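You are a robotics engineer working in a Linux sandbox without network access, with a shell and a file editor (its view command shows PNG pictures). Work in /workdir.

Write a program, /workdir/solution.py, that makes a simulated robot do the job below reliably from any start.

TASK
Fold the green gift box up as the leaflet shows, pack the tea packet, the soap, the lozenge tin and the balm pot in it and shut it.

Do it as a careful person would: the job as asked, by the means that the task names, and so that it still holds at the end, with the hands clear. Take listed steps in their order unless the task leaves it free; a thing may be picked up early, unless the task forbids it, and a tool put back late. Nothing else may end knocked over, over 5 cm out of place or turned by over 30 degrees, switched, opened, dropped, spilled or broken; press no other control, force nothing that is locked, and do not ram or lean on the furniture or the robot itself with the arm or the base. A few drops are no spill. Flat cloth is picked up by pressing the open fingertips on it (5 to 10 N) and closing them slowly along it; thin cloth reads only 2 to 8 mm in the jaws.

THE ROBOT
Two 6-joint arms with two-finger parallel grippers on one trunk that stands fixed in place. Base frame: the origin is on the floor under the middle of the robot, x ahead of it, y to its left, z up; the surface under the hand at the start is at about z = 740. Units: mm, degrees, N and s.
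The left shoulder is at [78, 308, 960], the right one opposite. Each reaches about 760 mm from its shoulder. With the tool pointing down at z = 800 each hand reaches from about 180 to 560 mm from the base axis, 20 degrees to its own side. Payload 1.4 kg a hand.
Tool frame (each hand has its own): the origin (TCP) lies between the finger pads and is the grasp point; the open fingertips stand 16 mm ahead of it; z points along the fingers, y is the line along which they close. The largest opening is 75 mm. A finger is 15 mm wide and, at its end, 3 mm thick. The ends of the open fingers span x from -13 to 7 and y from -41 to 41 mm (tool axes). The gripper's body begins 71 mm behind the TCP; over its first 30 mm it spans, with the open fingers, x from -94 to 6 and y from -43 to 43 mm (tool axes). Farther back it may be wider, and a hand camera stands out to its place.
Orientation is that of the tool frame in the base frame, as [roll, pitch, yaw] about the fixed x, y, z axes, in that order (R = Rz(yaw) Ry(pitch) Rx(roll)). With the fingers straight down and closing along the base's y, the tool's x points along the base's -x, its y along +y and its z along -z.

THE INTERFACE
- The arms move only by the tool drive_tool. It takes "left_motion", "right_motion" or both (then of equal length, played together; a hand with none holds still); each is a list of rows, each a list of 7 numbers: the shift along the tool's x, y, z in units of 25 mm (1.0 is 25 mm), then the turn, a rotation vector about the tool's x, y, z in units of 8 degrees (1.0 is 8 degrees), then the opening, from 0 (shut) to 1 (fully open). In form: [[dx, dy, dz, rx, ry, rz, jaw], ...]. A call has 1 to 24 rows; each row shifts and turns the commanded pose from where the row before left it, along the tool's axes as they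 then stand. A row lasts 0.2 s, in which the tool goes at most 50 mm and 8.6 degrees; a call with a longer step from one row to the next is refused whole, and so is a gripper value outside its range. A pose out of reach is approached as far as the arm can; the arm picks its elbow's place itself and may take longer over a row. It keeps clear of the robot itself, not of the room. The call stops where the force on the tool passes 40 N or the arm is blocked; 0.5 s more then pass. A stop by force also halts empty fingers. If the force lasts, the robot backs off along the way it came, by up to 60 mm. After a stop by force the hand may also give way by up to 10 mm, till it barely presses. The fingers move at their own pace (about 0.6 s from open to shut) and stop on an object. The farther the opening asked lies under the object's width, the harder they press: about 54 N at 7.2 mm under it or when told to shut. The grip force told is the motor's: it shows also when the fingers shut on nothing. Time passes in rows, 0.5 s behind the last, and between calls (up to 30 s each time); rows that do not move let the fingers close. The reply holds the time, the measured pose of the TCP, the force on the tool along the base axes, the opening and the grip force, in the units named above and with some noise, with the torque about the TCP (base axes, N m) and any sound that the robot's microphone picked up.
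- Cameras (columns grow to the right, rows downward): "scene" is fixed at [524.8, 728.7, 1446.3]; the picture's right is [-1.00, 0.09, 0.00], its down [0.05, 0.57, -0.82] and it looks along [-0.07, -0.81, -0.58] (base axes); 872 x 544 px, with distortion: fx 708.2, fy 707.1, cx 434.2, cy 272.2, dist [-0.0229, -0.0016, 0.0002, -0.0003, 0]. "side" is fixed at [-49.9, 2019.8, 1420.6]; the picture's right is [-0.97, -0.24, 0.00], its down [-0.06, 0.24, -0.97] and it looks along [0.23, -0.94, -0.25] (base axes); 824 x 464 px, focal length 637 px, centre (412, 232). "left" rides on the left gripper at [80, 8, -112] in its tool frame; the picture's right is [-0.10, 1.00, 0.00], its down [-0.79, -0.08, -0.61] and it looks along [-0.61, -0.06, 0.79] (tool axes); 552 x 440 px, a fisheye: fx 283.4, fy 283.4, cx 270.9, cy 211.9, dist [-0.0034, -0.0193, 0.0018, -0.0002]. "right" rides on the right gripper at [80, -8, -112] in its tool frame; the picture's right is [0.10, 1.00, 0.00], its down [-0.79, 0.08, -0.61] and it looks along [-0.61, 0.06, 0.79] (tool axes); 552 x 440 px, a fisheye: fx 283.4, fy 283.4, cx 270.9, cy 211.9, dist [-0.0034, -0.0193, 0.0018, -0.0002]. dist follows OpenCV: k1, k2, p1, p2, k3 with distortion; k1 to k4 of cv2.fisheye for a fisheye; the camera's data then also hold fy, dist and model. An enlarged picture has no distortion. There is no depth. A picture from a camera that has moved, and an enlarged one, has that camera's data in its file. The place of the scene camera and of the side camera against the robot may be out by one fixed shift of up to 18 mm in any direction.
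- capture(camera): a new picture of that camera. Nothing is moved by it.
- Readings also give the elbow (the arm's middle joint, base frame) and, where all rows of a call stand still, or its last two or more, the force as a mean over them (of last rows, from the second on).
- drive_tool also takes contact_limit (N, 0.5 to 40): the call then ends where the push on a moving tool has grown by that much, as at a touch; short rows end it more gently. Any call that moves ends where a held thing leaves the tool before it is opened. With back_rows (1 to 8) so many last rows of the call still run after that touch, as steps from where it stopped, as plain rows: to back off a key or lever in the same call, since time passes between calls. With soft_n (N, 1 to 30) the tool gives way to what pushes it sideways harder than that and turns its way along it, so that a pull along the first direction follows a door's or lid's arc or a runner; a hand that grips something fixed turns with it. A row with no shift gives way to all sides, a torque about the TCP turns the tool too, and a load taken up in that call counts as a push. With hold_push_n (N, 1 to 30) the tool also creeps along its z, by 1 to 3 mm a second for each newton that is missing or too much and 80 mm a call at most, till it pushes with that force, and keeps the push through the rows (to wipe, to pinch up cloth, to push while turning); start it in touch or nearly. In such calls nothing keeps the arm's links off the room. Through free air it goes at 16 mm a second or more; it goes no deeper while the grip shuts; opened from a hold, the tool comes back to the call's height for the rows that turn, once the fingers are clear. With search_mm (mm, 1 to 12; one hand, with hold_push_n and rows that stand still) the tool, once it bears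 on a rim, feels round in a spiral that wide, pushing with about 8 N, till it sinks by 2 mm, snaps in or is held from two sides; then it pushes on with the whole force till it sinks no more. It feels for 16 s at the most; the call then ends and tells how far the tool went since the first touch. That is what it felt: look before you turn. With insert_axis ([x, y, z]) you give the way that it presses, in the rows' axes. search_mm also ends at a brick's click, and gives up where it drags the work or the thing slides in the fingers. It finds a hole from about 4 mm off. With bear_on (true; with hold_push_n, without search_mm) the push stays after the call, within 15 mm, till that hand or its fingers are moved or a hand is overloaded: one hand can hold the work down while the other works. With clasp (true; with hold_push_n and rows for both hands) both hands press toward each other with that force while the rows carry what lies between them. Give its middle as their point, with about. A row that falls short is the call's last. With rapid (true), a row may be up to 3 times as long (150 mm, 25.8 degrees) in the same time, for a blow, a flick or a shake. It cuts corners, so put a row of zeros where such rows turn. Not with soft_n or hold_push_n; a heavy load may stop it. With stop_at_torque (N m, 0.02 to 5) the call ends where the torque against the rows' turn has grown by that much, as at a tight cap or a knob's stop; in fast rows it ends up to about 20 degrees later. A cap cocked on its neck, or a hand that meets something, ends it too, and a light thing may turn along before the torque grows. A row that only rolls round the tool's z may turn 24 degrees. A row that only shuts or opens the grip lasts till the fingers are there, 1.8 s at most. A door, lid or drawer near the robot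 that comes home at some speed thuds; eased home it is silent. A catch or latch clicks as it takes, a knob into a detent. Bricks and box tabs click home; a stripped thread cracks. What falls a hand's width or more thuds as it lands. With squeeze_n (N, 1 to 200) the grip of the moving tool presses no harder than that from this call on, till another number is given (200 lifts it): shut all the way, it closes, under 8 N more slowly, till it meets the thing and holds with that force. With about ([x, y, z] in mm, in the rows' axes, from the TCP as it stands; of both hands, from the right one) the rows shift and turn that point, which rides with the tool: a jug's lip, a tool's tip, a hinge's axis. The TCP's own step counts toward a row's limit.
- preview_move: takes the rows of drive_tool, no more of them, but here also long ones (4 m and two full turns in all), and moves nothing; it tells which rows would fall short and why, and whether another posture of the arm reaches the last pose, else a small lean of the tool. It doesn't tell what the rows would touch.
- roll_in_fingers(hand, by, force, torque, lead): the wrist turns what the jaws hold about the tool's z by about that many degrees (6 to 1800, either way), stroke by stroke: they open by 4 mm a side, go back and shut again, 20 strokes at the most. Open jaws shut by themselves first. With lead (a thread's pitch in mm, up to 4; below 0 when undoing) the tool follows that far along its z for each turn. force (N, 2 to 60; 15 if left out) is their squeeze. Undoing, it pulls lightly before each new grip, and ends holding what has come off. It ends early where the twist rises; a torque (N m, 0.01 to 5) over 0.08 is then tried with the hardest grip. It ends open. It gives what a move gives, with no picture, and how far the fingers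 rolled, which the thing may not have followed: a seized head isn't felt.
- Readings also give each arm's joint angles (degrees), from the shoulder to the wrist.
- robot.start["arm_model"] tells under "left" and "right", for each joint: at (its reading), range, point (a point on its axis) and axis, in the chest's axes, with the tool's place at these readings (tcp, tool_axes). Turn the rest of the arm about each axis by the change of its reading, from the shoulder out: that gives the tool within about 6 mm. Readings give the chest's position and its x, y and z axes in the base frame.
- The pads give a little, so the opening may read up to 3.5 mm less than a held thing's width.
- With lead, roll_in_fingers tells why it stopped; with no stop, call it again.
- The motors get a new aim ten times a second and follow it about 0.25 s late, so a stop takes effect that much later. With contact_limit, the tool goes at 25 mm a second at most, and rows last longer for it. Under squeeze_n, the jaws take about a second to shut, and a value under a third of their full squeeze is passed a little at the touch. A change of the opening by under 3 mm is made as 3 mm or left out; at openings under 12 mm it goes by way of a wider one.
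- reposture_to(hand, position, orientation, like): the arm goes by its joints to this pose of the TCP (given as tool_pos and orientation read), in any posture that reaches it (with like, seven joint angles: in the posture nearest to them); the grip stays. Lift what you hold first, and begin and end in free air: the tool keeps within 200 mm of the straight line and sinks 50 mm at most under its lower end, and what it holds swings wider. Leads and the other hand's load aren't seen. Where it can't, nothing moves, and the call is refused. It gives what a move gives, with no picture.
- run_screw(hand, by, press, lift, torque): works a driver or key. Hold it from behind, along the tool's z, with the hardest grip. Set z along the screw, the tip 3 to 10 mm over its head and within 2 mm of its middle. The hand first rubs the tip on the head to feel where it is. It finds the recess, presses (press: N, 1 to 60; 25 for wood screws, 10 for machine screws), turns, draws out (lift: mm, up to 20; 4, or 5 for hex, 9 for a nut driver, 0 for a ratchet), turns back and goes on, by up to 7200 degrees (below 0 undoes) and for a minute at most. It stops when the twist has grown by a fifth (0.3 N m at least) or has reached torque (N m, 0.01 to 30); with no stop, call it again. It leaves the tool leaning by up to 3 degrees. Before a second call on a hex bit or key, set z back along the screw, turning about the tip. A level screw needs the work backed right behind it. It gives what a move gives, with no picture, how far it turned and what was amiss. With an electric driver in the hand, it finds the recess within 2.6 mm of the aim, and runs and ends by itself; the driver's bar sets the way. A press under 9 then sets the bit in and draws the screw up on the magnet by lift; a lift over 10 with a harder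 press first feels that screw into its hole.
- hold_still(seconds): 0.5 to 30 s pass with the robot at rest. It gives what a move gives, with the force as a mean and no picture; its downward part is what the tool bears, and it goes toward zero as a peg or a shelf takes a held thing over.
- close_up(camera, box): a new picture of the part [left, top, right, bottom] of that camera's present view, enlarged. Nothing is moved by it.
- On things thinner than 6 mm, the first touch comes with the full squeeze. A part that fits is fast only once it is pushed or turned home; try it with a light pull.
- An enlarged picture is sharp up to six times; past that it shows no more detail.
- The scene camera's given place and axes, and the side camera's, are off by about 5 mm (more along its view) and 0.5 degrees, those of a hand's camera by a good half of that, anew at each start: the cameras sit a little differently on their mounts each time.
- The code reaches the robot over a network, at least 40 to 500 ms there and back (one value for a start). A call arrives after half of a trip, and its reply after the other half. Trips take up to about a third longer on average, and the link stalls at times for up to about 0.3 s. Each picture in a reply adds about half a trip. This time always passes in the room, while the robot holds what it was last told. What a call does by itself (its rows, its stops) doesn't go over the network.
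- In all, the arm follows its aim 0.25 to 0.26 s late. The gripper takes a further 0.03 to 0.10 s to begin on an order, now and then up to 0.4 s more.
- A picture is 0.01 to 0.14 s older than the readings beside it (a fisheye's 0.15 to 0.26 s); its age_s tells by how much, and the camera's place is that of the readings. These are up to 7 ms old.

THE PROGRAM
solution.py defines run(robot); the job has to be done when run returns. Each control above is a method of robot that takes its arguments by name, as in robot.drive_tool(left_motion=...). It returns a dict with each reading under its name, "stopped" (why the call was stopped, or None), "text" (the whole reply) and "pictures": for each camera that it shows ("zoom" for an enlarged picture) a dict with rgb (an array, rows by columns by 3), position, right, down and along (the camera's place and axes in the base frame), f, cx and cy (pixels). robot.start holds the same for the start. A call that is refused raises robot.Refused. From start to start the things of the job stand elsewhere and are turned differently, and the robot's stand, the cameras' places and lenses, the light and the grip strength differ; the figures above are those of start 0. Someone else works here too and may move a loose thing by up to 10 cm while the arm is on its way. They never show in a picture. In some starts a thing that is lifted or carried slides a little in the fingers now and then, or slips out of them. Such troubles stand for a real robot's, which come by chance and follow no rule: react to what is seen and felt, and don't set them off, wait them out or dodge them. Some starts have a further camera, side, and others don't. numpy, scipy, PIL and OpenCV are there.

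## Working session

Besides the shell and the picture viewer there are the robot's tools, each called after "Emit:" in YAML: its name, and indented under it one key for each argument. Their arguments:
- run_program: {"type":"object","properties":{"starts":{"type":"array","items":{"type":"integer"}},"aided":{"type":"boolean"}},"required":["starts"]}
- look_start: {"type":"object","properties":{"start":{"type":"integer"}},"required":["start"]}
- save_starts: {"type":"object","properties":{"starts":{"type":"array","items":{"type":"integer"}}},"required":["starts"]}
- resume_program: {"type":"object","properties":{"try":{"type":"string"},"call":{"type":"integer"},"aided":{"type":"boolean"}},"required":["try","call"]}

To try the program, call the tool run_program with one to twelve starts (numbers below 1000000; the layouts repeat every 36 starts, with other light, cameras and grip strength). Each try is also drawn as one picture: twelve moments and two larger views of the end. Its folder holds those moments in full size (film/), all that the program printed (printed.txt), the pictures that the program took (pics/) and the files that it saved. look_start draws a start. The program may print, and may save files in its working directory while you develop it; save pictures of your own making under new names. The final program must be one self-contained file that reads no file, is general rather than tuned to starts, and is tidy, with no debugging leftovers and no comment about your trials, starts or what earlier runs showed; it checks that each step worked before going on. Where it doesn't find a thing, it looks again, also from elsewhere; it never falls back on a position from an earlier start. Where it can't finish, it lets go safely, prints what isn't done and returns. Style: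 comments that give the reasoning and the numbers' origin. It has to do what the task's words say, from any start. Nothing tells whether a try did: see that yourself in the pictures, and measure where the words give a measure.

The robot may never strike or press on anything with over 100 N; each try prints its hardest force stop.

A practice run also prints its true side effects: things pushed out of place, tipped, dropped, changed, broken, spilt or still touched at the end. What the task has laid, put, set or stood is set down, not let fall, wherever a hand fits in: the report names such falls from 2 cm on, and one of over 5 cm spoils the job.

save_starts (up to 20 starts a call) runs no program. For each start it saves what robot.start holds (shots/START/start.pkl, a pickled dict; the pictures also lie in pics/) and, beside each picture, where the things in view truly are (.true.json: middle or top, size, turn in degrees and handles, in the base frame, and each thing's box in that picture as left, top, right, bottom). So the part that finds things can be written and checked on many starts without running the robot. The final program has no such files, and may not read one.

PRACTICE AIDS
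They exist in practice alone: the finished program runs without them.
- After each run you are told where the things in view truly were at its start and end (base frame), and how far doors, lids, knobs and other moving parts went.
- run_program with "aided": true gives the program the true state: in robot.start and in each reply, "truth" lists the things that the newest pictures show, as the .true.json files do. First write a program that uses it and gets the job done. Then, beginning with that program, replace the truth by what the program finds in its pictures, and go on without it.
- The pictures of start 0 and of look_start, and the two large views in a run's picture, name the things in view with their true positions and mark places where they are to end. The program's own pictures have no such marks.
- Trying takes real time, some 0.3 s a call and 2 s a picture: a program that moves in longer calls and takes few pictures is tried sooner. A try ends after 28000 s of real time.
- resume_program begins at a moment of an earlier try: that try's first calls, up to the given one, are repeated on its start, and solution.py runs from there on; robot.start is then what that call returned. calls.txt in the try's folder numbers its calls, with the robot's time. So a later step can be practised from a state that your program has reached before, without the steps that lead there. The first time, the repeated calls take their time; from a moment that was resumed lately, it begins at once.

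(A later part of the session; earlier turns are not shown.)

```bash
cd /workdir/src; cat a_core.py b_box.py
```

```text
"""Fold the gift box, pack the four goods and shut it."""
from collections import namedtuple

import cv2
import numpy as np
from scipy.optimize import least_squares
from scipy.spatial.transform import Rotation

TABLE = 740.0   # height of the table top, from the task
HALF = 0.8      # half the card's thickness: the jaws read 1.6 mm on it
UP = np.array([0.0, 0.0, 1.0])


class Trouble(Exception):
    """A step could not be done; the text says which."""


# --------------------------------------------------------------------------
# Poses (4 x 4 matrices; mm and degrees)
# --------------------------------------------------------------------------

def unit(v):
    v = np.asarray(v, float)
    return v / (np.linalg.norm(v, axis=-1, keepdims=True) + 1e-12)


def sin(degrees):
    return np.sin(np.radians(degrees))


def cos(degrees):
    return np.cos(np.radians(degrees))


def acos(value):
    return np.degrees(np.arccos(np.clip(value, -1, 1)))


def asin(value):
    return 90 - acos(value)


def heading(x, y):
    return np.degrees(np.arctan2(y, x))


def wrap(degrees, period=360.0):
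    return (degrees + period / 2) % period - period / 2


def shift(x, y, z):
    pose = np.eye(4)
    pose[:3, 3] = x, y, z
    return pose


def turn(vector, about=(0, 0, 0)):
    """The turn by a rotation vector about a point."""
    pose = np.eye(4)
    pose[:3, :3] = cv2.Rodrigues(np.radians(np.asarray(vector, float)))[0]
    pose[:3, 3] = about - pose[:3, :3] @ about
    return pose


def turn_of(pose):
    return Rotation.from_matrix(pose[:3, :3]).as_rotvec(degrees=True)


def frame(x, y, z, origin=(0, 0, 0)):
    """The pose with these axes, made square since given axes are rounded."""
    u, _, v = np.linalg.svd(np.column_stack([x, y, z]))
    pose = shift(*origin)
    pose[:3, :3] = u @ v
    return pose


def inv(pose):
    return np.linalg.inv(pose)


def apply(pose, points):
    return np.asarray(points, float) @ pose[:3, :3].T + pose[:3, 3]


def between(a, b, part):
    pose = a @ turn(turn_of(inv(a) @ b) * part)
    pose[:3, 3] += (b - a)[:3, 3] * part
    return pose


def gap(a, b):
    """Distance and angle between two poses."""
    return np.linalg.norm((b - a)[:3, 3]), np.linalg.norm(turn_of(inv(a) @ b))


def nudge(values, about=(0, 0, 0)):
    """A small shift (first three values) and turn (last three)."""
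    return shift(*values[:3]) @ turn(values[3:], about)


def twists(points, directions):
    """Per degree about each axis: how the origin shifts, and the turn in radians."""
    spin = np.radians(np.atleast_2d(directions))
    return np.hstack([np.cross(points, spin), spin])


def nudge_twists(about):
    return np.vstack([np.eye(3, 6), twists(about, np.eye(3))])


# --------------------------------------------------------------------------
# The arms
# --------------------------------------------------------------------------

TIP = np.array([3.0, 0.0, 16.0])   # foremost point of the rounded fingertips
WIDE = 75.0                        # largest opening
WORK = np.array([400.0, -200.0, TABLE])   # any point amid the work: pivot of corrections

# A point of a path: the tool's true pose, the opening (None: as before), and
# the force that the point `at` of the tool is to exert there.
Way = namedtuple("Way", "pose jaw force at", defaults=(None, (0, 0, 0), TIP))


def placed(pose, way):
    """A way point that is given in the axes of `pose`, in the axes outside it."""
    return way._replace(pose=pose @ way.pose, force=pose[:3, :3] @ way.force)


def lifted(way, height):
    """The way point in free air that far above a given one."""
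    return Way(shift(0, 0, height) @ way.pose, way.jaw, at=way.at)


class Arm:
    """One arm: its kinematics, its errors, and what it was last told."""

    JOINTS = [0, 1, 3, 4, 5, 6]   # the third of the seven readings is always zero
    # Nm per radian, from the joints' lag against the force read while pressing:
    # 80 and 10 in the motors, less a tenth for the links' own give.
    STIFFNESS = np.array([73.0, 73, 72, 9.5, 8.8, 8.8])
    # Degrees by which friction leaves each joint short of its command.
    FRICTION = np.array([0.2, 0.35, 0.3, 0.3, 0.2, 0.25])
    # Facing ahead with the upper arm upright and the hand straight down.
    SQUARE = np.array([0.0, 0, 90, 90, 90, 0])

    def __init__(self, name, start):
        self.name = name
        model = start["arm_model"][name]
        chest = np.round(start["chest position"])
        self.home = np.array(model["at"])[self.JOINTS]
        self.limits = np.array(model["range"], float)[self.JOINTS].T
        self.limits[0, 2] = 24   # the elbow is straight at 14; keep some bend in hand
        self.points = np.array(model["point"])[self.JOINTS] + chest
        self.axes = unit(np.array(model["axis"])[self.JOINTS])
        self.tool = frame(*model["tool_axes"], np.array(model["tcp"]) + chest)
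        tool, (_, shoulder, elbow, wrist, cross, _), axes = self.chain(self.SQUARE)
        self.mirror = np.sign(axes[0, 2])   # the left arm's joints count the other way round
        self.shoulder = shoulder - self.points[0]
        self.links = np.linalg.norm(elbow - shoulder), np.linalg.norm(wrist - elbow), wrist[2] - cross[2]
        self.crook = heading(*(wrist - elbow)[::2])
        self.cross = apply(inv(tool), wrist - UP * self.links[2])   # where the last two axes meet
        self.offsets = np.zeros(6)   # true joint angles less their readings
        self.footing = np.eye(4)     # what is left of the error beside those
        self.sag = np.zeros(6)       # steady lag of the joints in free air
        self.note(start)
        self.restart()
        self.jaw = min(WIDE, self.width)

    def chain(self, joints):
        """The tool's pose, and a point and the direction of each joint's axis."""
        pose, points, axes = np.eye(4), [], []
        for point, axis, angle in zip(self.points, self.axes, joints - self.home):
            points.append(apply(pose, point))
            axes.append(pose[:3, :3] @ axis)
            pose = pose @ turn(axis * angle, point)
        return pose @ self.tool, np.array(points), np.array(axes)

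    def solve(self, pose):
        """Joint angles for a pose, or for a stack of them, whatever their limits."""
        upper, fore, drop = self.links
        x, y, z = (pose[..., :3, :3] @ self.cross + pose[..., :3, 3] - self.points[0]).T
        facing = heading(x, y)
        ahead = Rotation.from_rotvec(np.multiply.outer(-facing, UP), degrees=True)
        pitch, lean, roll = (ahead * Rotation.from_matrix(pose[..., :3, :3] * [-1, 1, -1])
                             ).as_euler("YXZ", degrees=True).T
        out = np.hypot(x, y) + drop * sin(pitch) - self.shoulder[0]
        up = z + drop * cos(pitch) - self.shoulder[2]
        bend = acos((out ** 2 + up ** 2 - upper ** 2 - fore ** 2) / (2 * upper * fore))
        lift = heading(up, out) - heading(upper + fore * cos(bend), fore * sin(bend))
        elbow = bend + self.crook
        return np.stack([self.mirror * facing, lift, elbow, pitch - lift - elbow + 180,
                         90 - self.mirror * lean, -self.mirror * roll], -1)

    def note(self, reply):
        """Take in the readings of a reply."""
        self.reading = shift(*reply[self.name + "_tool_pos"])
        self.reading[:3, :3] = Rotation.from_euler(
            "xyz", reply[self.name + "_orientation"], degrees=True).as_matrix()
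        self.joints = self.solve(self.reading)
        self.width = reply[self.name + "_gripper_width"]
        self.grip = reply[self.name + "_finger_force"]
        self.force = np.array(reply[self.name + "_wrist_force"])

    def restart(self):
        """At the start and after a stop the commanded pose is the measured one."""
        self.command = self.reading
        self.drag = np.zeros(6)   # the friction that the command makes up for
        self.way = Way(self.pose)

    @property
    def pose(self):
        return self.footing @ self.chain(self.joints + self.offsets)[0]

    def posture(self, pose):
        """The joints' readings at which the tool truly has a pose."""
        return self.solve(inv(self.footing) @ pose) - self.offsets

    def levers(self, way):
        """Each joint's torque (N m) per newton along each axis."""
        pose, points, axes = self.chain(self.solve(way.pose))
        return np.cross(axes, apply(pose, way.at) - points) / 1000

    def strain(self, way):
        """The joints are springs: degrees to command beyond their place for a force."""
        return np.degrees(self.levers(way) @ way.force / self.STIFFNESS)

    @property
    def lag(self):
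        """From the working point of the tool to where it should be."""
        return apply(self.way.pose, self.way.at) - apply(self.pose, self.way.at)

    def missing_force(self):
        """The force that the lag stands for."""
        levers = self.levers(self.way)
        return np.linalg.solve(1000 * levers.T / self.STIFFNESS @ levers + 0.5 * np.eye(3), self.lag)

    def margin(self, joints):
        """Degrees to the nearest limit of a joint."""
        return np.minimum(joints - self.limits[0], self.limits[1] - joints).min(-1)

    def reaches(self, *ways):
        return all(self.margin(self.posture(way.pose) + strain) > 3
                   for way in ways for strain in (0, self.strain(way)))

    def outward(self, point):
        """The level direction from this arm's shoulder to a point."""
        return unit((point - self.points[0]) * [1, 1, 0])

    def aim(self, way):
        """Go on to a way point; gives the pose to command for it."""
        joints = self.posture(way.pose)
        self.drag = np.clip(self.drag + joints - self.posture(self.way.pose), -self.FRICTION, self.FRICTION)
        self.way, self.jaw = way, way.jaw
        return self.chain(np.clip(joints + self.strain(way) + self.drag + self.sag, *self.limits))[0]

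    def steps(self, ways, speed, spin):
        """Way points one row apart, at most `speed` mm and `spin` degrees."""
        last, steps = self.way._replace(jaw=self.jaw), []
        for way in ways:
            way = way._replace(jaw=last.jaw if way.jaw is None else way.jaw)
            far, angle = gap(last.pose, way.pose)
            # The joints take up a load at different paces: over 6 N a row the tip skids.
            push = np.linalg.norm(np.subtract(way.force, last.force))
            count = max(1, int(np.ceil(max(far / speed, angle / spin, push / 6) - 1e-6)))
            for part in np.arange(1, count + 1) / count:
                steps.append(Way(between(last.pose, way.pose, part), *(
                    np.multiply(a, 1 - part) + np.multiply(b, part) for a, b in zip(last[1:], way[1:]))))
            last = way
        return steps


class Rig:
    """Moves the arms along paths given as true poses."""

    def __init__(self, robot):
        self.robot = robot
        self.left, self.right = (Arm(name, robot.start) for name in ("left", "right"))
        self.arms = (self.left, self.right)
        self.heard = ""   # the text of the last move's replies, for the sounds in it

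    def note(self, reply):
        for arm in self.arms:
            arm.note(reply)
        self.heard += reply["text"]

    def move(self, arm, *ways, **options):
        return self.move_both({arm: ways}, **options)

    def move_both(self, paths, speed=40.0, spin=8.0, **options):
        """Play the arms' paths together. False where the move was stopped."""
        self.heard = ""
        steps = {arm: arm.steps(ways, speed, spin) for arm, ways in paths.items()}
        rows = {arm: [] for arm in paths}
        for index in range(max(map(len, steps.values()))):
            aims = {arm: arm.aim(ways[min(index, len(ways) - 1)]) for arm, ways in steps.items()}
            # The interface refuses rows of over 50 mm or 8.6 degrees.
            parts = 1 + int(max(np.divide(gap(arm.command, aims[arm]), (49, 8.5)).max()
                                for arm in paths))
            for arm in paths:
                for left in range(parts, 0, -1):
                    pose = between(arm.command, aims[arm], 1 / left)
                    step, arm.command = inv(arm.command) @ pose, pose
                    row = np.r_[step[:3, 3] / 25, turn_of(step) / 8, np.clip(arm.jaw / WIDE, 0, 1)]
                    rows[arm].append(row.tolist())
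        for first in range(0, len(rows[arm]), 24):
            motions = {arm.name + "_motion": rows[arm][first:first + 24] for arm in paths}
            reply = self.robot.drive_tool(**motions, **options)
            self.note(reply)
            if reply["stopped"] or "out of reach" in reply["text"]:
                for arm in paths:
                    arm.restart()
                return False
        return True

    def follow(self, arm, *ways, most=4.0, **options):
        """Keep to a path under an unknown load, making up for up to `most` N of it as it shows."""
        for way in ways:
            for _ in range(4):
                if not self.move(arm, way._replace(force=way.force + arm.load), **options):
                    return False
                arm.load = arm.load + 0.7 * arm.missing_force()
                arm.load *= most / max(most, np.linalg.norm(arm.load))
                if np.linalg.norm(arm.lag) < 6:
                    break
        return True

    def settle(self, arm, within=1.5):
        """In free air: take out what the tool still lies off its way point."""
        for _ in range(2):
            if gap(arm.pose, arm.way.pose)[0] < within:
                return
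            arm.sag = np.clip(arm.sag + 0.7 * (arm.posture(arm.way.pose) - arm.joints), -2, 2)
            self.move(arm, arm.way)

    def route(self, arm, goal, height):
        """Way points up to `height`, across and down to the goal."""
        if arm.margin(arm.posture(goal.pose)) < 0:
            raise Trouble(f"the {arm.name} hand does not reach {np.round(goal.pose[:3, 3])}")
        ends = [shift(0, 0, max(0.0, height - pose[2, 3])) @ pose for pose in (arm.way.pose, goal.pose)]
        here, there = map(arm.solve, ends)
        ways = [Way(ends[0])] if ends[0][2, 3] > arm.way.pose[2, 3] + 1 else []
        # Turning as the joints would keeps the wrist's roll within its range.
        count = 1 + int(np.abs(there - here).max() / 40)
        for part in np.arange(1, count + 1) / count:
            pose = arm.chain(here + (there - here) * part)[0]
            pose[:3, 3] = between(*ends, part)[:3, 3]
            ways.append(Way(pose, goal.jaw))
        return ways + [goal]


# --------------------------------------------------------------------------
# The blank
# --------------------------------------------------------------------------
# Its own axes: origin amid the base, y toward the lid, z up. The outlines were
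# measured in close-ups of the flat blank. A fold's angle is 0 when flat and 90
# in the finished box.

Panel = namedtuple("Panel", "parent hinge out outline")


def make_panels():
    """Each panel's parent, the middle of its fold, the way it points, its outline."""
    def both(half):
        return half + [(-x, y) for x, y in half[::-1]]

    panels = {
        "base": (None, (0, 0), (1, 0), both([(86.3, -75.6), (86.3, 75.6)])),
        "front": ("base", (0, -75.6), (0, -1), both([(87.2, -124), (87.2, -75.6)])),
        "top": ("front", (0, -124), (0, -1), both([(84.3, -130), (84.3, -124)])),
        "inner": ("top", (0, -130), (0, -1), both(
            [(28.7, -176.7), (31, -179.4), (63, -179.4), (65.3, -176.7), (80.5, -176.7),
             (84.3, -130)])),
        "back": ("base", (0, 75.6), (0, 1), both([(87.2, 75.6), (87.2, 124.3)])),
        "lid": ("back", (0, 124.3), (0, 1), both([(82.4, 124.3), (82.4, 267.3)])),
        "tuck": ("lid", (0, 267.3), (0, 1), both([(77.4, 267.3), (66.5, 308.6)])),
    }
    for side, s in (("right ", 1), ("left ", -1)):
        for name, parent, (x, y), out, outline in (
            ("side", "base", (86.3, 0), (s, 0),
             [(86.3, -72.7), (134.6, -72.7), (134.6, 72.7), (86.3, 72.7)]),
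            ("front ear", side + "side", (110, -72.7), (0, -1),
             [(88.4, -132.8), (123, -132.8), (132.5, -113.7), (132.5, -72.7), (88.4, -72.7)]),
            ("back ear", side + "side", (110, 72.7), (0, 1),
             [(88.4, 72.7), (132.5, 72.7), (132.5, 108.5), (123, 127.8), (88.4, 127.8)]),
            ("wing", "lid", (82.4, 210), (s, 0),
             [(82.4, 130), (88, 132), (95, 137), (104, 146), (115, 160), (124.4, 175),
              (124.4, 245.3), (82.4, 260.6)]),
        ):
            panels[side + name] = (parent, (s * x, y), out, [(s * u, v) for u, v in outline][::s])
    return {name: Panel(parent, np.r_[hinge, 0.0], np.r_[out, 0.0], np.array(outline, float))
            for name, (parent, hinge, out, outline) in panels.items()}


PANELS = make_panels()
NAMES = list(PANELS)
FOLDS = NAMES[1:]
# The two slots in the base, clockwise since they are holes.
SLOTS = [np.array([(a, -72.2), (a, -67.8), (b, -67.8), (b, -72.2)])
         for a, b in ((30, 63), (-63, -30))]


def lineage(name):
    """The folds between the base and a panel."""
    return [] if name == "base" else lineage(PANELS[name].parent) + [name]


MOVED_BY = np.array([[fold in lineage(name) for fold in FOLDS] for name in NAMES])


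def within(outline, points):
    """Which points lie inside a polygon."""
    a, b = outline, np.roll(outline, -1, 0)
    x, y = points[:, 0, None], points[:, 1, None]
    across = (a[:, 1] > y) != (b[:, 1] > y)
    reach = a[:, 0] + (b[:, 0] - a[:, 0]) * (y - a[:, 1]) / (b[:, 1] - a[:, 1] + 1e-12)
    return (across & (x < reach)).sum(1) % 2 == 1


def cut_edges(spacing=4.0):
    """Points on all cut edges of the flat blank, their outward normals and panels."""
    points, normals, owners = [], [], []
    for owner, outline in [*enumerate(p.outline for p in PANELS.values()), *((0, s) for s in SLOTS)]:
        for a, b in zip(outline, np.roll(outline, -1, 0)):
            count = int((np.linalg.norm(b - a) - 2) / spacing)
            along = unit(b - a)
            for k in range(count):
                points.append([*((a + b) / 2 + along * spacing * (k - (count - 1) / 2)), 0])
                normals.append([along[1], -along[0], 0])
                owners.append(owner)
    points, normals, owners = map(np.array, (points, normals, owners))
    beside = points + 0.3 * normals
    joined = (np.any([within(panel.outline, beside) for panel in PANELS.values()], 0)
              & ~np.any([within(slot, beside) for slot in SLOTS], 0))
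    return points[~joined], normals[~joined], owners[~joined]


EDGE_POINTS, EDGE_NORMALS, EDGE_OWNERS = cut_edges()


def panel_poses(pose, angles):
    """For each panel, the pose that takes its flat outline to where it is."""
    poses = {"base": pose}
    for name, angle in zip(FOLDS, angles):
        panel = PANELS[name]
        poses[name] = poses[panel.parent] @ turn(np.cross(panel.out, UP) * angle, panel.hinge)
    return np.array(list(poses.values()))


def showing_edges(poses, eye, focal, chosen):
    """Of the chosen edge points, those at which green ends as seen from `eye`.

    That is where no panel hides the point, and either no panel lies behind it
    or the card's brown core shows at least a pixel wide. Gives the points, the
    directions along their edges, and their indices.
    """
    index = np.flatnonzero(chosen)
    own = poses[EDGE_OWNERS[index]]
    points = np.einsum("nij,nj->ni", own[:, :3, :3], EDGE_POINTS[index]) + own[:, :3, 3]
    normals = np.einsum("nij,nj->ni", own[:, :3, :3], EDGE_NORMALS[index])
    sight = unit(eye - points)
    slant = (own[:, :3, 2] * sight).sum(1)
    faces = own[:, :3, 2] * np.sign(slant)[:, None]
    points = points + HALF * faces
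    per_mm = focal / np.linalg.norm(eye - points, axis=1)
    core = 2 * HALF * (normals * sight).sum(1) * per_mm > 1
    along = np.cross(faces, normals)
    beside = points + unit(np.cross(along, sight)) * (2 / per_mm)[:, None]
    hidden = np.abs(slant) < 0.1   # a face seen edge-on shows no green
    backed = np.zeros(len(index), bool)
    for k, (pose, panel) in enumerate(zip(poses, PANELS.values())):
        start, ends = (eye - pose[:3, 3]) @ pose[:3, :3], (beside - pose[:3, 3]) @ pose[:3, :3]
        part = start[2] / (start[2] - ends[:, 2] + 1e-9)
        hit = within(panel.outline, start + (ends - start) * part[:, None])
        hit &= (part > 0) & (EDGE_OWNERS[index] != k)
        hidden |= hit & (part < 1.01)
        backed |= hit
    shows = ~hidden & (core | ~backed)
    return points[shows], along[shows], index[shows]
```

```bash
cd /workdir/src; cat c_see.py
```

```text
# --------------------------------------------------------------------------
# Pictures
# --------------------------------------------------------------------------

# One open finger's outline in its hand's picture, as lines in tool axes with the
# number of points to take on each; averaged from pictures of both hands.
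FINGER_LINES = [((6.7, 57.3, -45.7), (6.1, 44.2, -12.9), 10),
                ((6.1, 44.2, -12.9), (5.5, 40.2, 12.8), 8),
                ((4.9, 39.6, 15.7), (4.3, 38.0, 15.9), 3),
                ((2.5, 37.5, 15.9), (-7.4, 37.0, 13.7), 3),
                ((-7.4, 37.0, 13.7), (-41.1, 38.1, -28.2), 12)]


def corners(xs, ys, zs):
    return [(x, y, z) for x in xs for y in ys for z in zs]


def hand_parts(width):
    """Corners (tool axes) of the two fingers, the gripper's body and the wrist."""
    fingers = [corners((-9, 6), (s * width / 2, s * (width / 2 + 3)), [16])
               + corners((-62, 7), (s * width / 2, s * (width / 2 + 23)), (-54, -70)) for s in (1, -1)]
    return [np.array(part, float) for part in (
        *fingers, corners((-100, 7), (-62, 62), (-70, -90)),
        corners((-85, 0), (-42, 42), (-90, -260)))]


class Picture:
    """A picture and its lens. `pose` is the camera's as given, until it is corrected."""

    DIRECTIONS = 12   # edge directions told apart

    def __init__(self, data, arm=None):
        self.data, self.arm = data, arm
        self.rgb = np.asarray(data["rgb"], np.float32)
        self.given = frame(data["right"], data["down"], data["along"], data["position"])
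        self.pose = self.given
        self.clear = np.ones(self.rgb.shape[:2], np.uint8)   # 0 where the robot is in the way
        self.green = cv2.GaussianBlur(self.rgb[..., 1] - self.rgb[..., 0], (0, 0), 0.6)
        # The card has a fifth to a third more green than red; wood has less.
        self.card = ((self.green > 0.14 * self.rgb[..., 1] + 2)
                     & (self.rgb[..., 1] > 0.95 * self.rgb[..., 2]))

    def pixels(self, points, pose=None):
        """Columns and rows at which points of the base frame show."""
        pose = self.pose if pose is None else pose
        x, y, z = np.moveaxis((points - pose[:3, 3]) @ pose[:3, :3], -1, 0)
        data = self.data
        k = data.get("dist")
        if data.get("model") == "fisheye":
            off = np.hypot(x, y) + 1e-9
            angle = np.minimum(np.arctan2(off, z), 1.7)
            scale = angle * np.polyval([*k[3::-1], 1], angle ** 2) / off
        else:
            scale = 1 / np.maximum(z, 1.0)
            if k is not None:
                scale *= np.polyval([k[1], k[0], 1], np.minimum((x * x + y * y) * scale ** 2, 2))
        return np.stack([data["f"] * x * scale + data["cx"] - 0.5,
                         data.get("fy", data["f"]) * y * scale + data["cy"] - 0.5], -1)

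    def per_mm(self, points):
        return self.data["f"] / np.linalg.norm(points - self.pose[:3, 3], axis=-1)

    def edge_pixels(self, points, along, pose=None):
        """Where edge points show, and the edges' normals in the picture."""
        at = self.pixels(points, pose)
        run = unit(self.pixels(points + 0.1 * along, pose) - at)
        return at, np.stack([-run[..., 1], run[..., 0]], -1)

    @staticmethod
    def sample(image, at):
        """The image at a grid of pixels, 0 outside it."""
        at = at.astype(np.float32)
        return cv2.remap(image, at[..., 0], at[..., 1], cv2.INTER_LINEAR)

    def cells(self, at):
        """Rows and columns for looking pixels up; what is outside goes to the border."""
        size = self.clear.shape
        return tuple(np.clip(np.round(at[..., 1 - k]), 0, size[k] - 1).astype(int) for k in (0, 1))

    def mask_robot(self, arms):
        """Mark the border and what the hands and forearms hide."""
        self.clear[:] = 1
        for arm in arms:
            pose = arm.pose
            _, points, _ = arm.chain(arm.joints + arm.offsets)
            cube = np.array(corners(*[(-35, 35)] * 3))
            links = [np.vstack([points[k] + cube, points[k + 1] + cube]) for k in (1, 2)]
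            for part in [apply(pose, part) for part in hand_parts(arm.width)] + links:
                # Midpoints too, since a fisheye bends straight edges.
                part = ((part[:, None] + part) / 2).reshape(-1, 3)
                part = part[unit(part - self.pose[:3, 3]) @ self.pose[:3, 2] > 0.1]
                if len(part) > 2:
                    cv2.fillConvexPoly(self.clear, cv2.convexHull(self.pixels(part).astype(np.int32)), 0)
        if self.data.get("model") == "fisheye":
            rows, columns = np.indices(self.clear.shape)
            # The corners beyond this radius are black.
            self.clear[np.hypot(columns - self.data["cx"], rows - self.data["cy"]) > self.data["f"]] = 0
        self.clear = cv2.erode(self.clear, np.ones((9, 9)), borderValue=0)

    def map_edges(self):
        """For each direction, every pixel's distance to where green ends that way."""
        near = np.ones((5, 5), np.uint8)
        level = np.maximum(cv2.dilate(self.green, near), 6) / (cv2.dilate(np.uint8(self.card), near) + 1e-6)
        fall = [-cv2.Sobel(self.green, cv2.CV_32F, *order) / 8 / level for order in ((1, 0), (0, 1))]
        # An edge loses at least a sixth of the green from one pixel to the next.
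        edges = cv2.Canny(*(np.int16(1000 * np.clip(f, -5, 5)) for f in fall), 130, 190, L2gradient=True) > 0
        facing = heading(*fall)
        step = 360 / self.DIRECTIONS
        self.distances = np.array([
            cv2.distanceTransform(np.uint8(~(edges & (np.abs(wrap(facing - k * step)) < step))), cv2.DIST_L2, 3)
            for k in range(self.DIRECTIONS)])

    def edge_distance(self, at, normals):
        """Distance to the nearest like edge, and whether the place can be seen."""
        direction = np.round(heading(normals[..., 0], normals[..., 1]) * self.DIRECTIONS / 360)
        cells = self.cells(at)
        return self.distances[(direction.astype(int) % self.DIRECTIONS, *cells)], self.clear[cells] > 0

    def steepest_fall(self, image, at, normals, reach):
        """Along each normal: where the image falls most, and its values before and after."""
        steps = np.arange(-reach - 1.5, reach + 1.6, 0.25)
        profile = self.sample(image, at[:, None] + normals[:, None] * steps[:, None])
        fall = cv2.blur(profile[:, 3:-9] - profile[:, 9:-3], (3, 1))
        best, rows = fall.argmax(1), np.arange(len(at))
        return steps[6:-6][best], profile[rows, best], profile[rows, best + 12]


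def find_mount(picture, mount):
    """A hand camera's true place on its hand, from the outline of the open fingers.

    None where they do not stand out dark against what lies behind them.
    """
    points, along = [], []
    for a, b, count in FINGER_LINES:
        points += [np.add(a, np.subtract(b, a) * (k + 0.5) / count) for k in range(count)]
        along += [unit(np.subtract(b, a))] * count
    points = np.vstack([points, np.multiply(points, (1, -1, 1))])
    along = np.vstack([along, np.multiply(along, (-1, 1, -1))])
    darkness, error = -picture.rgb.max(2), np.zeros(6)
    for reach in (22, 12, 6, 3, 2):
        at, normals = picture.edge_pixels(points, along, mount @ nudge(error))
        offset, inside, outside = picture.steepest_fall(darkness, at, normals, reach)
        found, sharp = at + normals * offset[:, None], outside < 1.2 * inside - 3

        def misses(values):
            miss = ((picture.pixels(points, mount @ nudge(values)) - found) * normals).sum(1)
            return np.r_[miss * sharp, values[:3] / 8, values[3:] / 0.6]

        fit = least_squares(misses, error, loss="cauchy", f_scale=max(0.5, reach / 5))
        error = fit.x
    return mount @ nudge(error) if np.mean(sharp & (np.abs(fit.fun[:-6]) < 1)) > 0.8 else None


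# --------------------------------------------------------------------------
# Following the blank, and the arms' errors along with it
# --------------------------------------------------------------------------

class Tracker:
    """A Kalman filter that is fed the blank's edges as the cameras show them.

    The hands lie up to 15 mm and 5 degrees off their readings. The blank is a
    known shape on a known plane, so every picture of it also tells about those
    errors, and they are part of the state.
    """

    PLACE = slice(0, 3)     # the base's x, y and heading
    ANGLES = slice(3, 17)   # the folds
    SCENE = slice(17, 23)   # the scene camera's shift and turn
    # For each arm: six joint offsets, six values of passing play, its footing.
    ARMS = {"left": 23, "right": 41}
    PLAY = np.array([0.2, 0.2, 0.25, 0.4, 0.4, 0.4])   # scatter between pictures, degrees

    def __init__(self, rig):
        self.rig = rig
        self.state = np.zeros(59)
        arm = np.r_[[1.0, 1.5, 2, 2, 2.5, 2], self.PLAY, [2.0] * 3, [0.4] * 3]
        self.spread = np.diag(np.r_[[20.0, 20, 4], [0.3] * 14, [12.0] * 3, [0.5] * 3, arm, arm] ** 2)
        pictures = rig.robot.start["pictures"]
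        self.given_mounts = {arm.name: inv(arm.reading) @ Picture(pictures[arm.name]).given
                             for arm in rig.arms}
        self.mounts = {}

    @property
    def pose(self):
        x, y, yaw = self.state[self.PLACE]
        return shift(x, y, TABLE + HALF) @ turn(UP * yaw)

    def poses(self):
        return panel_poses(self.pose, self.state[self.ANGLES])

    def angle(self, fold):
        return self.state[3 + FOLDS.index(fold)]

    def doubt(self, fold):
        return np.sqrt(self.spread.diagonal()[3 + FOLDS.index(fold)])

    def fold_frame(self, fold):
        """Origin amid the fold, y along it, x the way its flap points when flat."""
        panel = PANELS[fold]
        return (self.poses()[NAMES.index(panel.parent)]
                @ frame(panel.out, np.cross(UP, panel.out), UP, panel.hinge))

    def forget(self, first, values, doubts):
        part = slice(first, first + len(values))
        self.state[part] = values
        self.spread[part, :] = self.spread[:, part] = 0
        self.spread[part, part] = np.diag(np.square(doubts))

    def expect(self, fold, angle=None, doubt=3.0):
        """Say what a fold's angle should be after a move (None: as it was)."""
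        self.forget(3 + FOLDS.index(fold), [self.angle(fold) if angle is None else angle], [doubt])

    def expect_place(self, pose=None, doubt=8.0):
        """Say where the base should be after a move (None: where it was)."""
        pose = self.pose if pose is None else pose
        self.forget(0, [*pose[:2, 3], heading(*pose[:2, 0])], [doubt, doubt, doubt / 3])

    def place_cameras(self, *pictures):
        """Pass the state on to the arms and the pictures.

        Each picture also learns which part of the state moves its camera, and how.
        """
        for arm in self.rig.arms:
            errors = self.state[self.ARMS[arm.name]:]
            arm.offsets, arm.footing = errors[:6] + errors[6:12], nudge(errors[12:18], WORK)
        for picture in pictures:
            arm = picture.arm
            if arm is None:
                picture.pose = nudge(self.state[self.SCENE], picture.given[:3, 3]) @ picture.given
                picture.part, picture.twists = self.SCENE, nudge_twists(picture.pose[:3, 3])
                continue
            given = self.given_mounts[arm.name]
            joints = arm.solve(picture.given @ inv(given))
            tool, points, axes = arm.chain(joints + arm.offsets)
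            picture.pose = arm.footing @ tool @ self.mounts.get(arm.name, given)
            picture.part = slice(self.ARMS[arm.name], self.ARMS[arm.name] + 18)
            picture.twists = np.vstack([twists(points, axes)] * 2 + [nudge_twists(WORK)])

    def prepare(self, data, arm=None):
        picture = Picture(data, arm)
        if arm and arm.name not in self.mounts and arm.width > WIDE - 0.6:
            mount = find_mount(picture, self.given_mounts[arm.name])
            if mount is not None:
                self.mounts[arm.name] = mount
        self.place_cameras(picture)
        picture.mask_robot(self.rig.arms)
        return picture

    def capture(self, arm=None):
        """A new picture from an arm's camera, or else from the scene camera."""
        name = arm.name if arm else "scene"
        return self.prepare(self.rig.robot.capture(camera=name)["pictures"][name], arm)

    def close_up(self, points):
        """The part of the scene camera's view that holds the points, enlarged."""
        whole = Picture(self.rig.robot.start["pictures"]["scene"])
        self.place_cameras(whole)
        at, size = whole.pixels(points), np.array(whole.clear.shape[::-1])
        low = np.clip(at.min(0) - 20, 0, size - 60)
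        box = [int(v) for v in (*low, *np.clip(at.max(0) + 20, low + 50, size - 1))]
        return self.prepare(self.rig.robot.close_up(camera="scene", box=box)["pictures"]["zoom"])

    def outline(self):
        """All corners of all panels."""
        return np.vstack([apply(pose, np.c_[panel.outline, np.zeros(len(panel.outline))])
                          for pose, panel in zip(self.poses(), PANELS.values())])

    def look(self, *arms, scene=False):
        """Take pictures and learn from them. False where they do not fit the blank."""
        pictures = [self.capture(arm) for arm in arms]
        return self.learn(pictures + [self.close_up(self.outline())] if scene else pictures)

    def edges(self, picture, chosen=True):
        return showing_edges(self.poses(), picture.pose[:3, 3], picture.data["f"],
                             np.broadcast_to(chosen, len(EDGE_OWNERS)))

    def find_flat_blank(self, picture):
        """Match the flat outline to the green in a plan view. Gives the share that fits."""
        cell = 5.0
        x, y = np.meshgrid(np.arange(-250, 1150, cell), np.arange(-950, 950, cell))
        at = picture.pixels(np.stack([x, y, np.full_like(x, TABLE)], -1))
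        # Green speaks for the blank, bare table against it, hidden places say nothing.
        plan = picture.sample(np.float32(np.where(picture.card, 1, -1) * picture.clear), at)
        best = (-np.inf,)
        for yaw in range(0, 360, 3):
            stencil = np.zeros((131, 131), np.float32)
            for panel in PANELS.values():
                outline = panel.outline @ turn(UP * yaw)[:2, :2].T / cell + 65
                cv2.fillPoly(stencil, [np.int32(np.round(outline))], 1)
            _, score, _, (column, row) = cv2.minMaxLoc(cv2.matchTemplate(plan, stencil, cv2.TM_CCORR))
            best = max(best, (score / stencil.sum(), x[0, column + 65], y[row + 65, 0], yaw))
        self.forget(0, best[1:], [15, 15, 3])
        return best[0]

    def search_place(self, pictures, chosen, reach):
        """Slide and turn the model over the table to where most chosen edges agree."""
        steps = np.linspace(-1, 1, 13)
        slides = np.array(corners(steps, steps, [0.0]))
        while reach > 2:
            turns = [turn(UP * step * reach / 3, self.pose[:3, 3]) for step in steps]
            # Where the edges leave a choice, the smaller change wins.
            scores = -2 * (np.square(slides).sum(1) + np.square(steps)[:, None])
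            for picture in pictures:
                points, along, _ = self.edges(picture, chosen)
                normals = picture.edge_pixels(points, along)[1]
                slack = 1.5 + reach / 5 * picture.per_mm(points)
                for row, turned in zip(scores, turns):
                    distance, clear = picture.edge_distance(
                        picture.pixels(apply(turned, points) + reach * slides[:, None]), normals)
                    row += (np.maximum(0, 1 - distance / slack) * clear).sum(1)
            spin, slide = np.unravel_index(scores.argmax(), scores.shape)
            self.state[self.PLACE] += reach * np.r_[slides[slide, :2], steps[spin] / 3]
            reach /= 4

    def search_angle(self, pictures, k, chosen, doubt):
        """Swing fold k to where most of the chosen edges agree."""
        expected, step = self.state[3 + k], max(1.0, doubt / 8)
        best = (-np.inf, expected)
        for angle in np.arange(max(-20, expected - 3 * doubt), min(170, expected + 3 * doubt), step):
            self.state[3 + k] = angle
            score = -((angle - expected) / doubt) ** 2
            for picture in pictures:
                points, along, _ = self.edges(picture, chosen)
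                distance, clear = picture.edge_distance(*picture.edge_pixels(points, along))
                slack = 1.5 + (1 + step / 2) * picture.per_mm(points)
                score += (np.maximum(-0.2, 1 - distance / slack) * clear).sum()
            best = max(best, (score, angle))
        self.state[3 + k] = best[1]

    def measure(self, picture, reach):
        """Pixels from the model's edges to the picture's (nan: none), their slopes and panels."""
        points, along, index = self.edges(picture)
        at, normals = picture.edge_pixels(points, along)
        seen = picture.clear[picture.cells(at)] > 0
        points, index, at, normals = points[seen], index[seen], at[seen], normals[seen]
        slope = np.zeros((len(points), len(self.state)))
        if not seen.any():
            return np.zeros(0), slope, index
        offset, inside, outside = picture.steepest_fall(picture.green, at, normals, reach)
        offset[(inside < 5) | (outside > 0.5 * inside)] = np.nan
        pull = np.stack([((picture.pixels(points + 0.1 * e) - at) * normals).sum(1) * 10
                         for e in np.eye(3)], 1)
        wrench = np.hstack([pull, np.cross(points, pull)])
        folds = np.array([self.fold_frame(fold) for fold in FOLDS])
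        slope[:, self.PLACE] = wrench @ nudge_twists(self.pose[:3, 3])[[0, 1, 5]].T
        slope[:, self.ANGLES] = (wrench @ twists(folds[:, :3, 3], -folds[:, :3, 1]).T
                                 * MOVED_BY[EDGE_OWNERS[index]])
        slope[:, picture.part] = -wrench @ picture.twists.T
        return offset, slope, EDGE_OWNERS[index]

    def fit(self, pictures):
        """Move the state to the pictures. Gives its new spread, and for each panel
        how many of its edge points should show and how many do."""
        self.place_cameras(*pictures)
        before, weight = self.state.copy(), np.linalg.inv(self.spread)

        # Coarse: the place from the panels that are known, then the others in turn.
        doubts = np.sqrt(self.spread.diagonal()[self.ANGLES])
        unsure = doubts > 4
        drift, camera = np.eye(len(self.state), 2), pictures[0].twists
        drift[pictures[0].part] = -(camera[:, :3] + np.cross(camera[:, 3:], self.pose[:3, 3]))[:, :2]
        reach = 3 * np.sqrt((drift.T @ self.spread @ drift).diagonal().max())
        self.search_place(pictures, ~(MOVED_BY & unsure).any(1)[EDGE_OWNERS], max(reach, 6))
        for k in np.flatnonzero(unsure):
            unsure[k] = False
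            panels = MOVED_BY[:, k] & ~(MOVED_BY & unsure).any(1)
            self.search_angle(pictures, k, panels[EDGE_OWNERS], doubts[k])

        # Fine: Gauss-Newton steps on the distances to the edges, in pixels.
        for reach in (8, 6, 4, 3, 2, 2, 2):
            offset, slope, owners = map(np.concatenate, zip(*(self.measure(p, reach) for p in pictures)))
            trust = np.nan_to_num(1 / (1 + (offset / (reach / 3)) ** 2))
            total = weight + slope.T @ (slope * trust[:, None])
            self.state += np.linalg.solve(
                total, slope.T @ np.nan_to_num(trust * offset) + weight @ (before - self.state))
            self.place_cameras(*pictures)
        return (np.linalg.inv(total), np.bincount(owners, minlength=len(NAMES)),
                np.bincount(owners, np.abs(offset) < 1.2, len(NAMES)))

    def learn(self, pictures):
        """Learn from pictures. False, with nothing changed, where they do not fit the blank."""
        for picture in pictures:
            picture.map_edges()
            if picture.arm:
                self.forget(self.ARMS[picture.arm.name] + 6, np.zeros(6), self.PLAY)
        state, spread = self.state.copy(), self.spread.copy()
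        best, doubted = None, set()
        while True:
            after, shown, found = self.fit(pictures)
            if best is None or found.sum() > best[3].sum() + 3:
                best = self.state, after, shown, found
            # A panel whose edges are missing is not where it was thought to be.
            missing = {fold for fold, n, k in zip(FOLDS, shown[1:], found[1:]) if n >= 8 and k < 0.45 * n}
            self.state = state.copy()
            if missing <= doubted or found.sum() < 0.3 * shown.sum():
                break
            doubted |= missing
            for fold in doubted:
                self.expect(fold, doubt=35)
        fits = best[3].sum() >= max(25, 0.55 * best[2].sum())
        self.state, self.spread = best[:2] if fits else (state, spread)
        self.agreement = int(best[3].sum()), int(best[2].sum())
        self.place_cameras(*pictures)
        return fits
```

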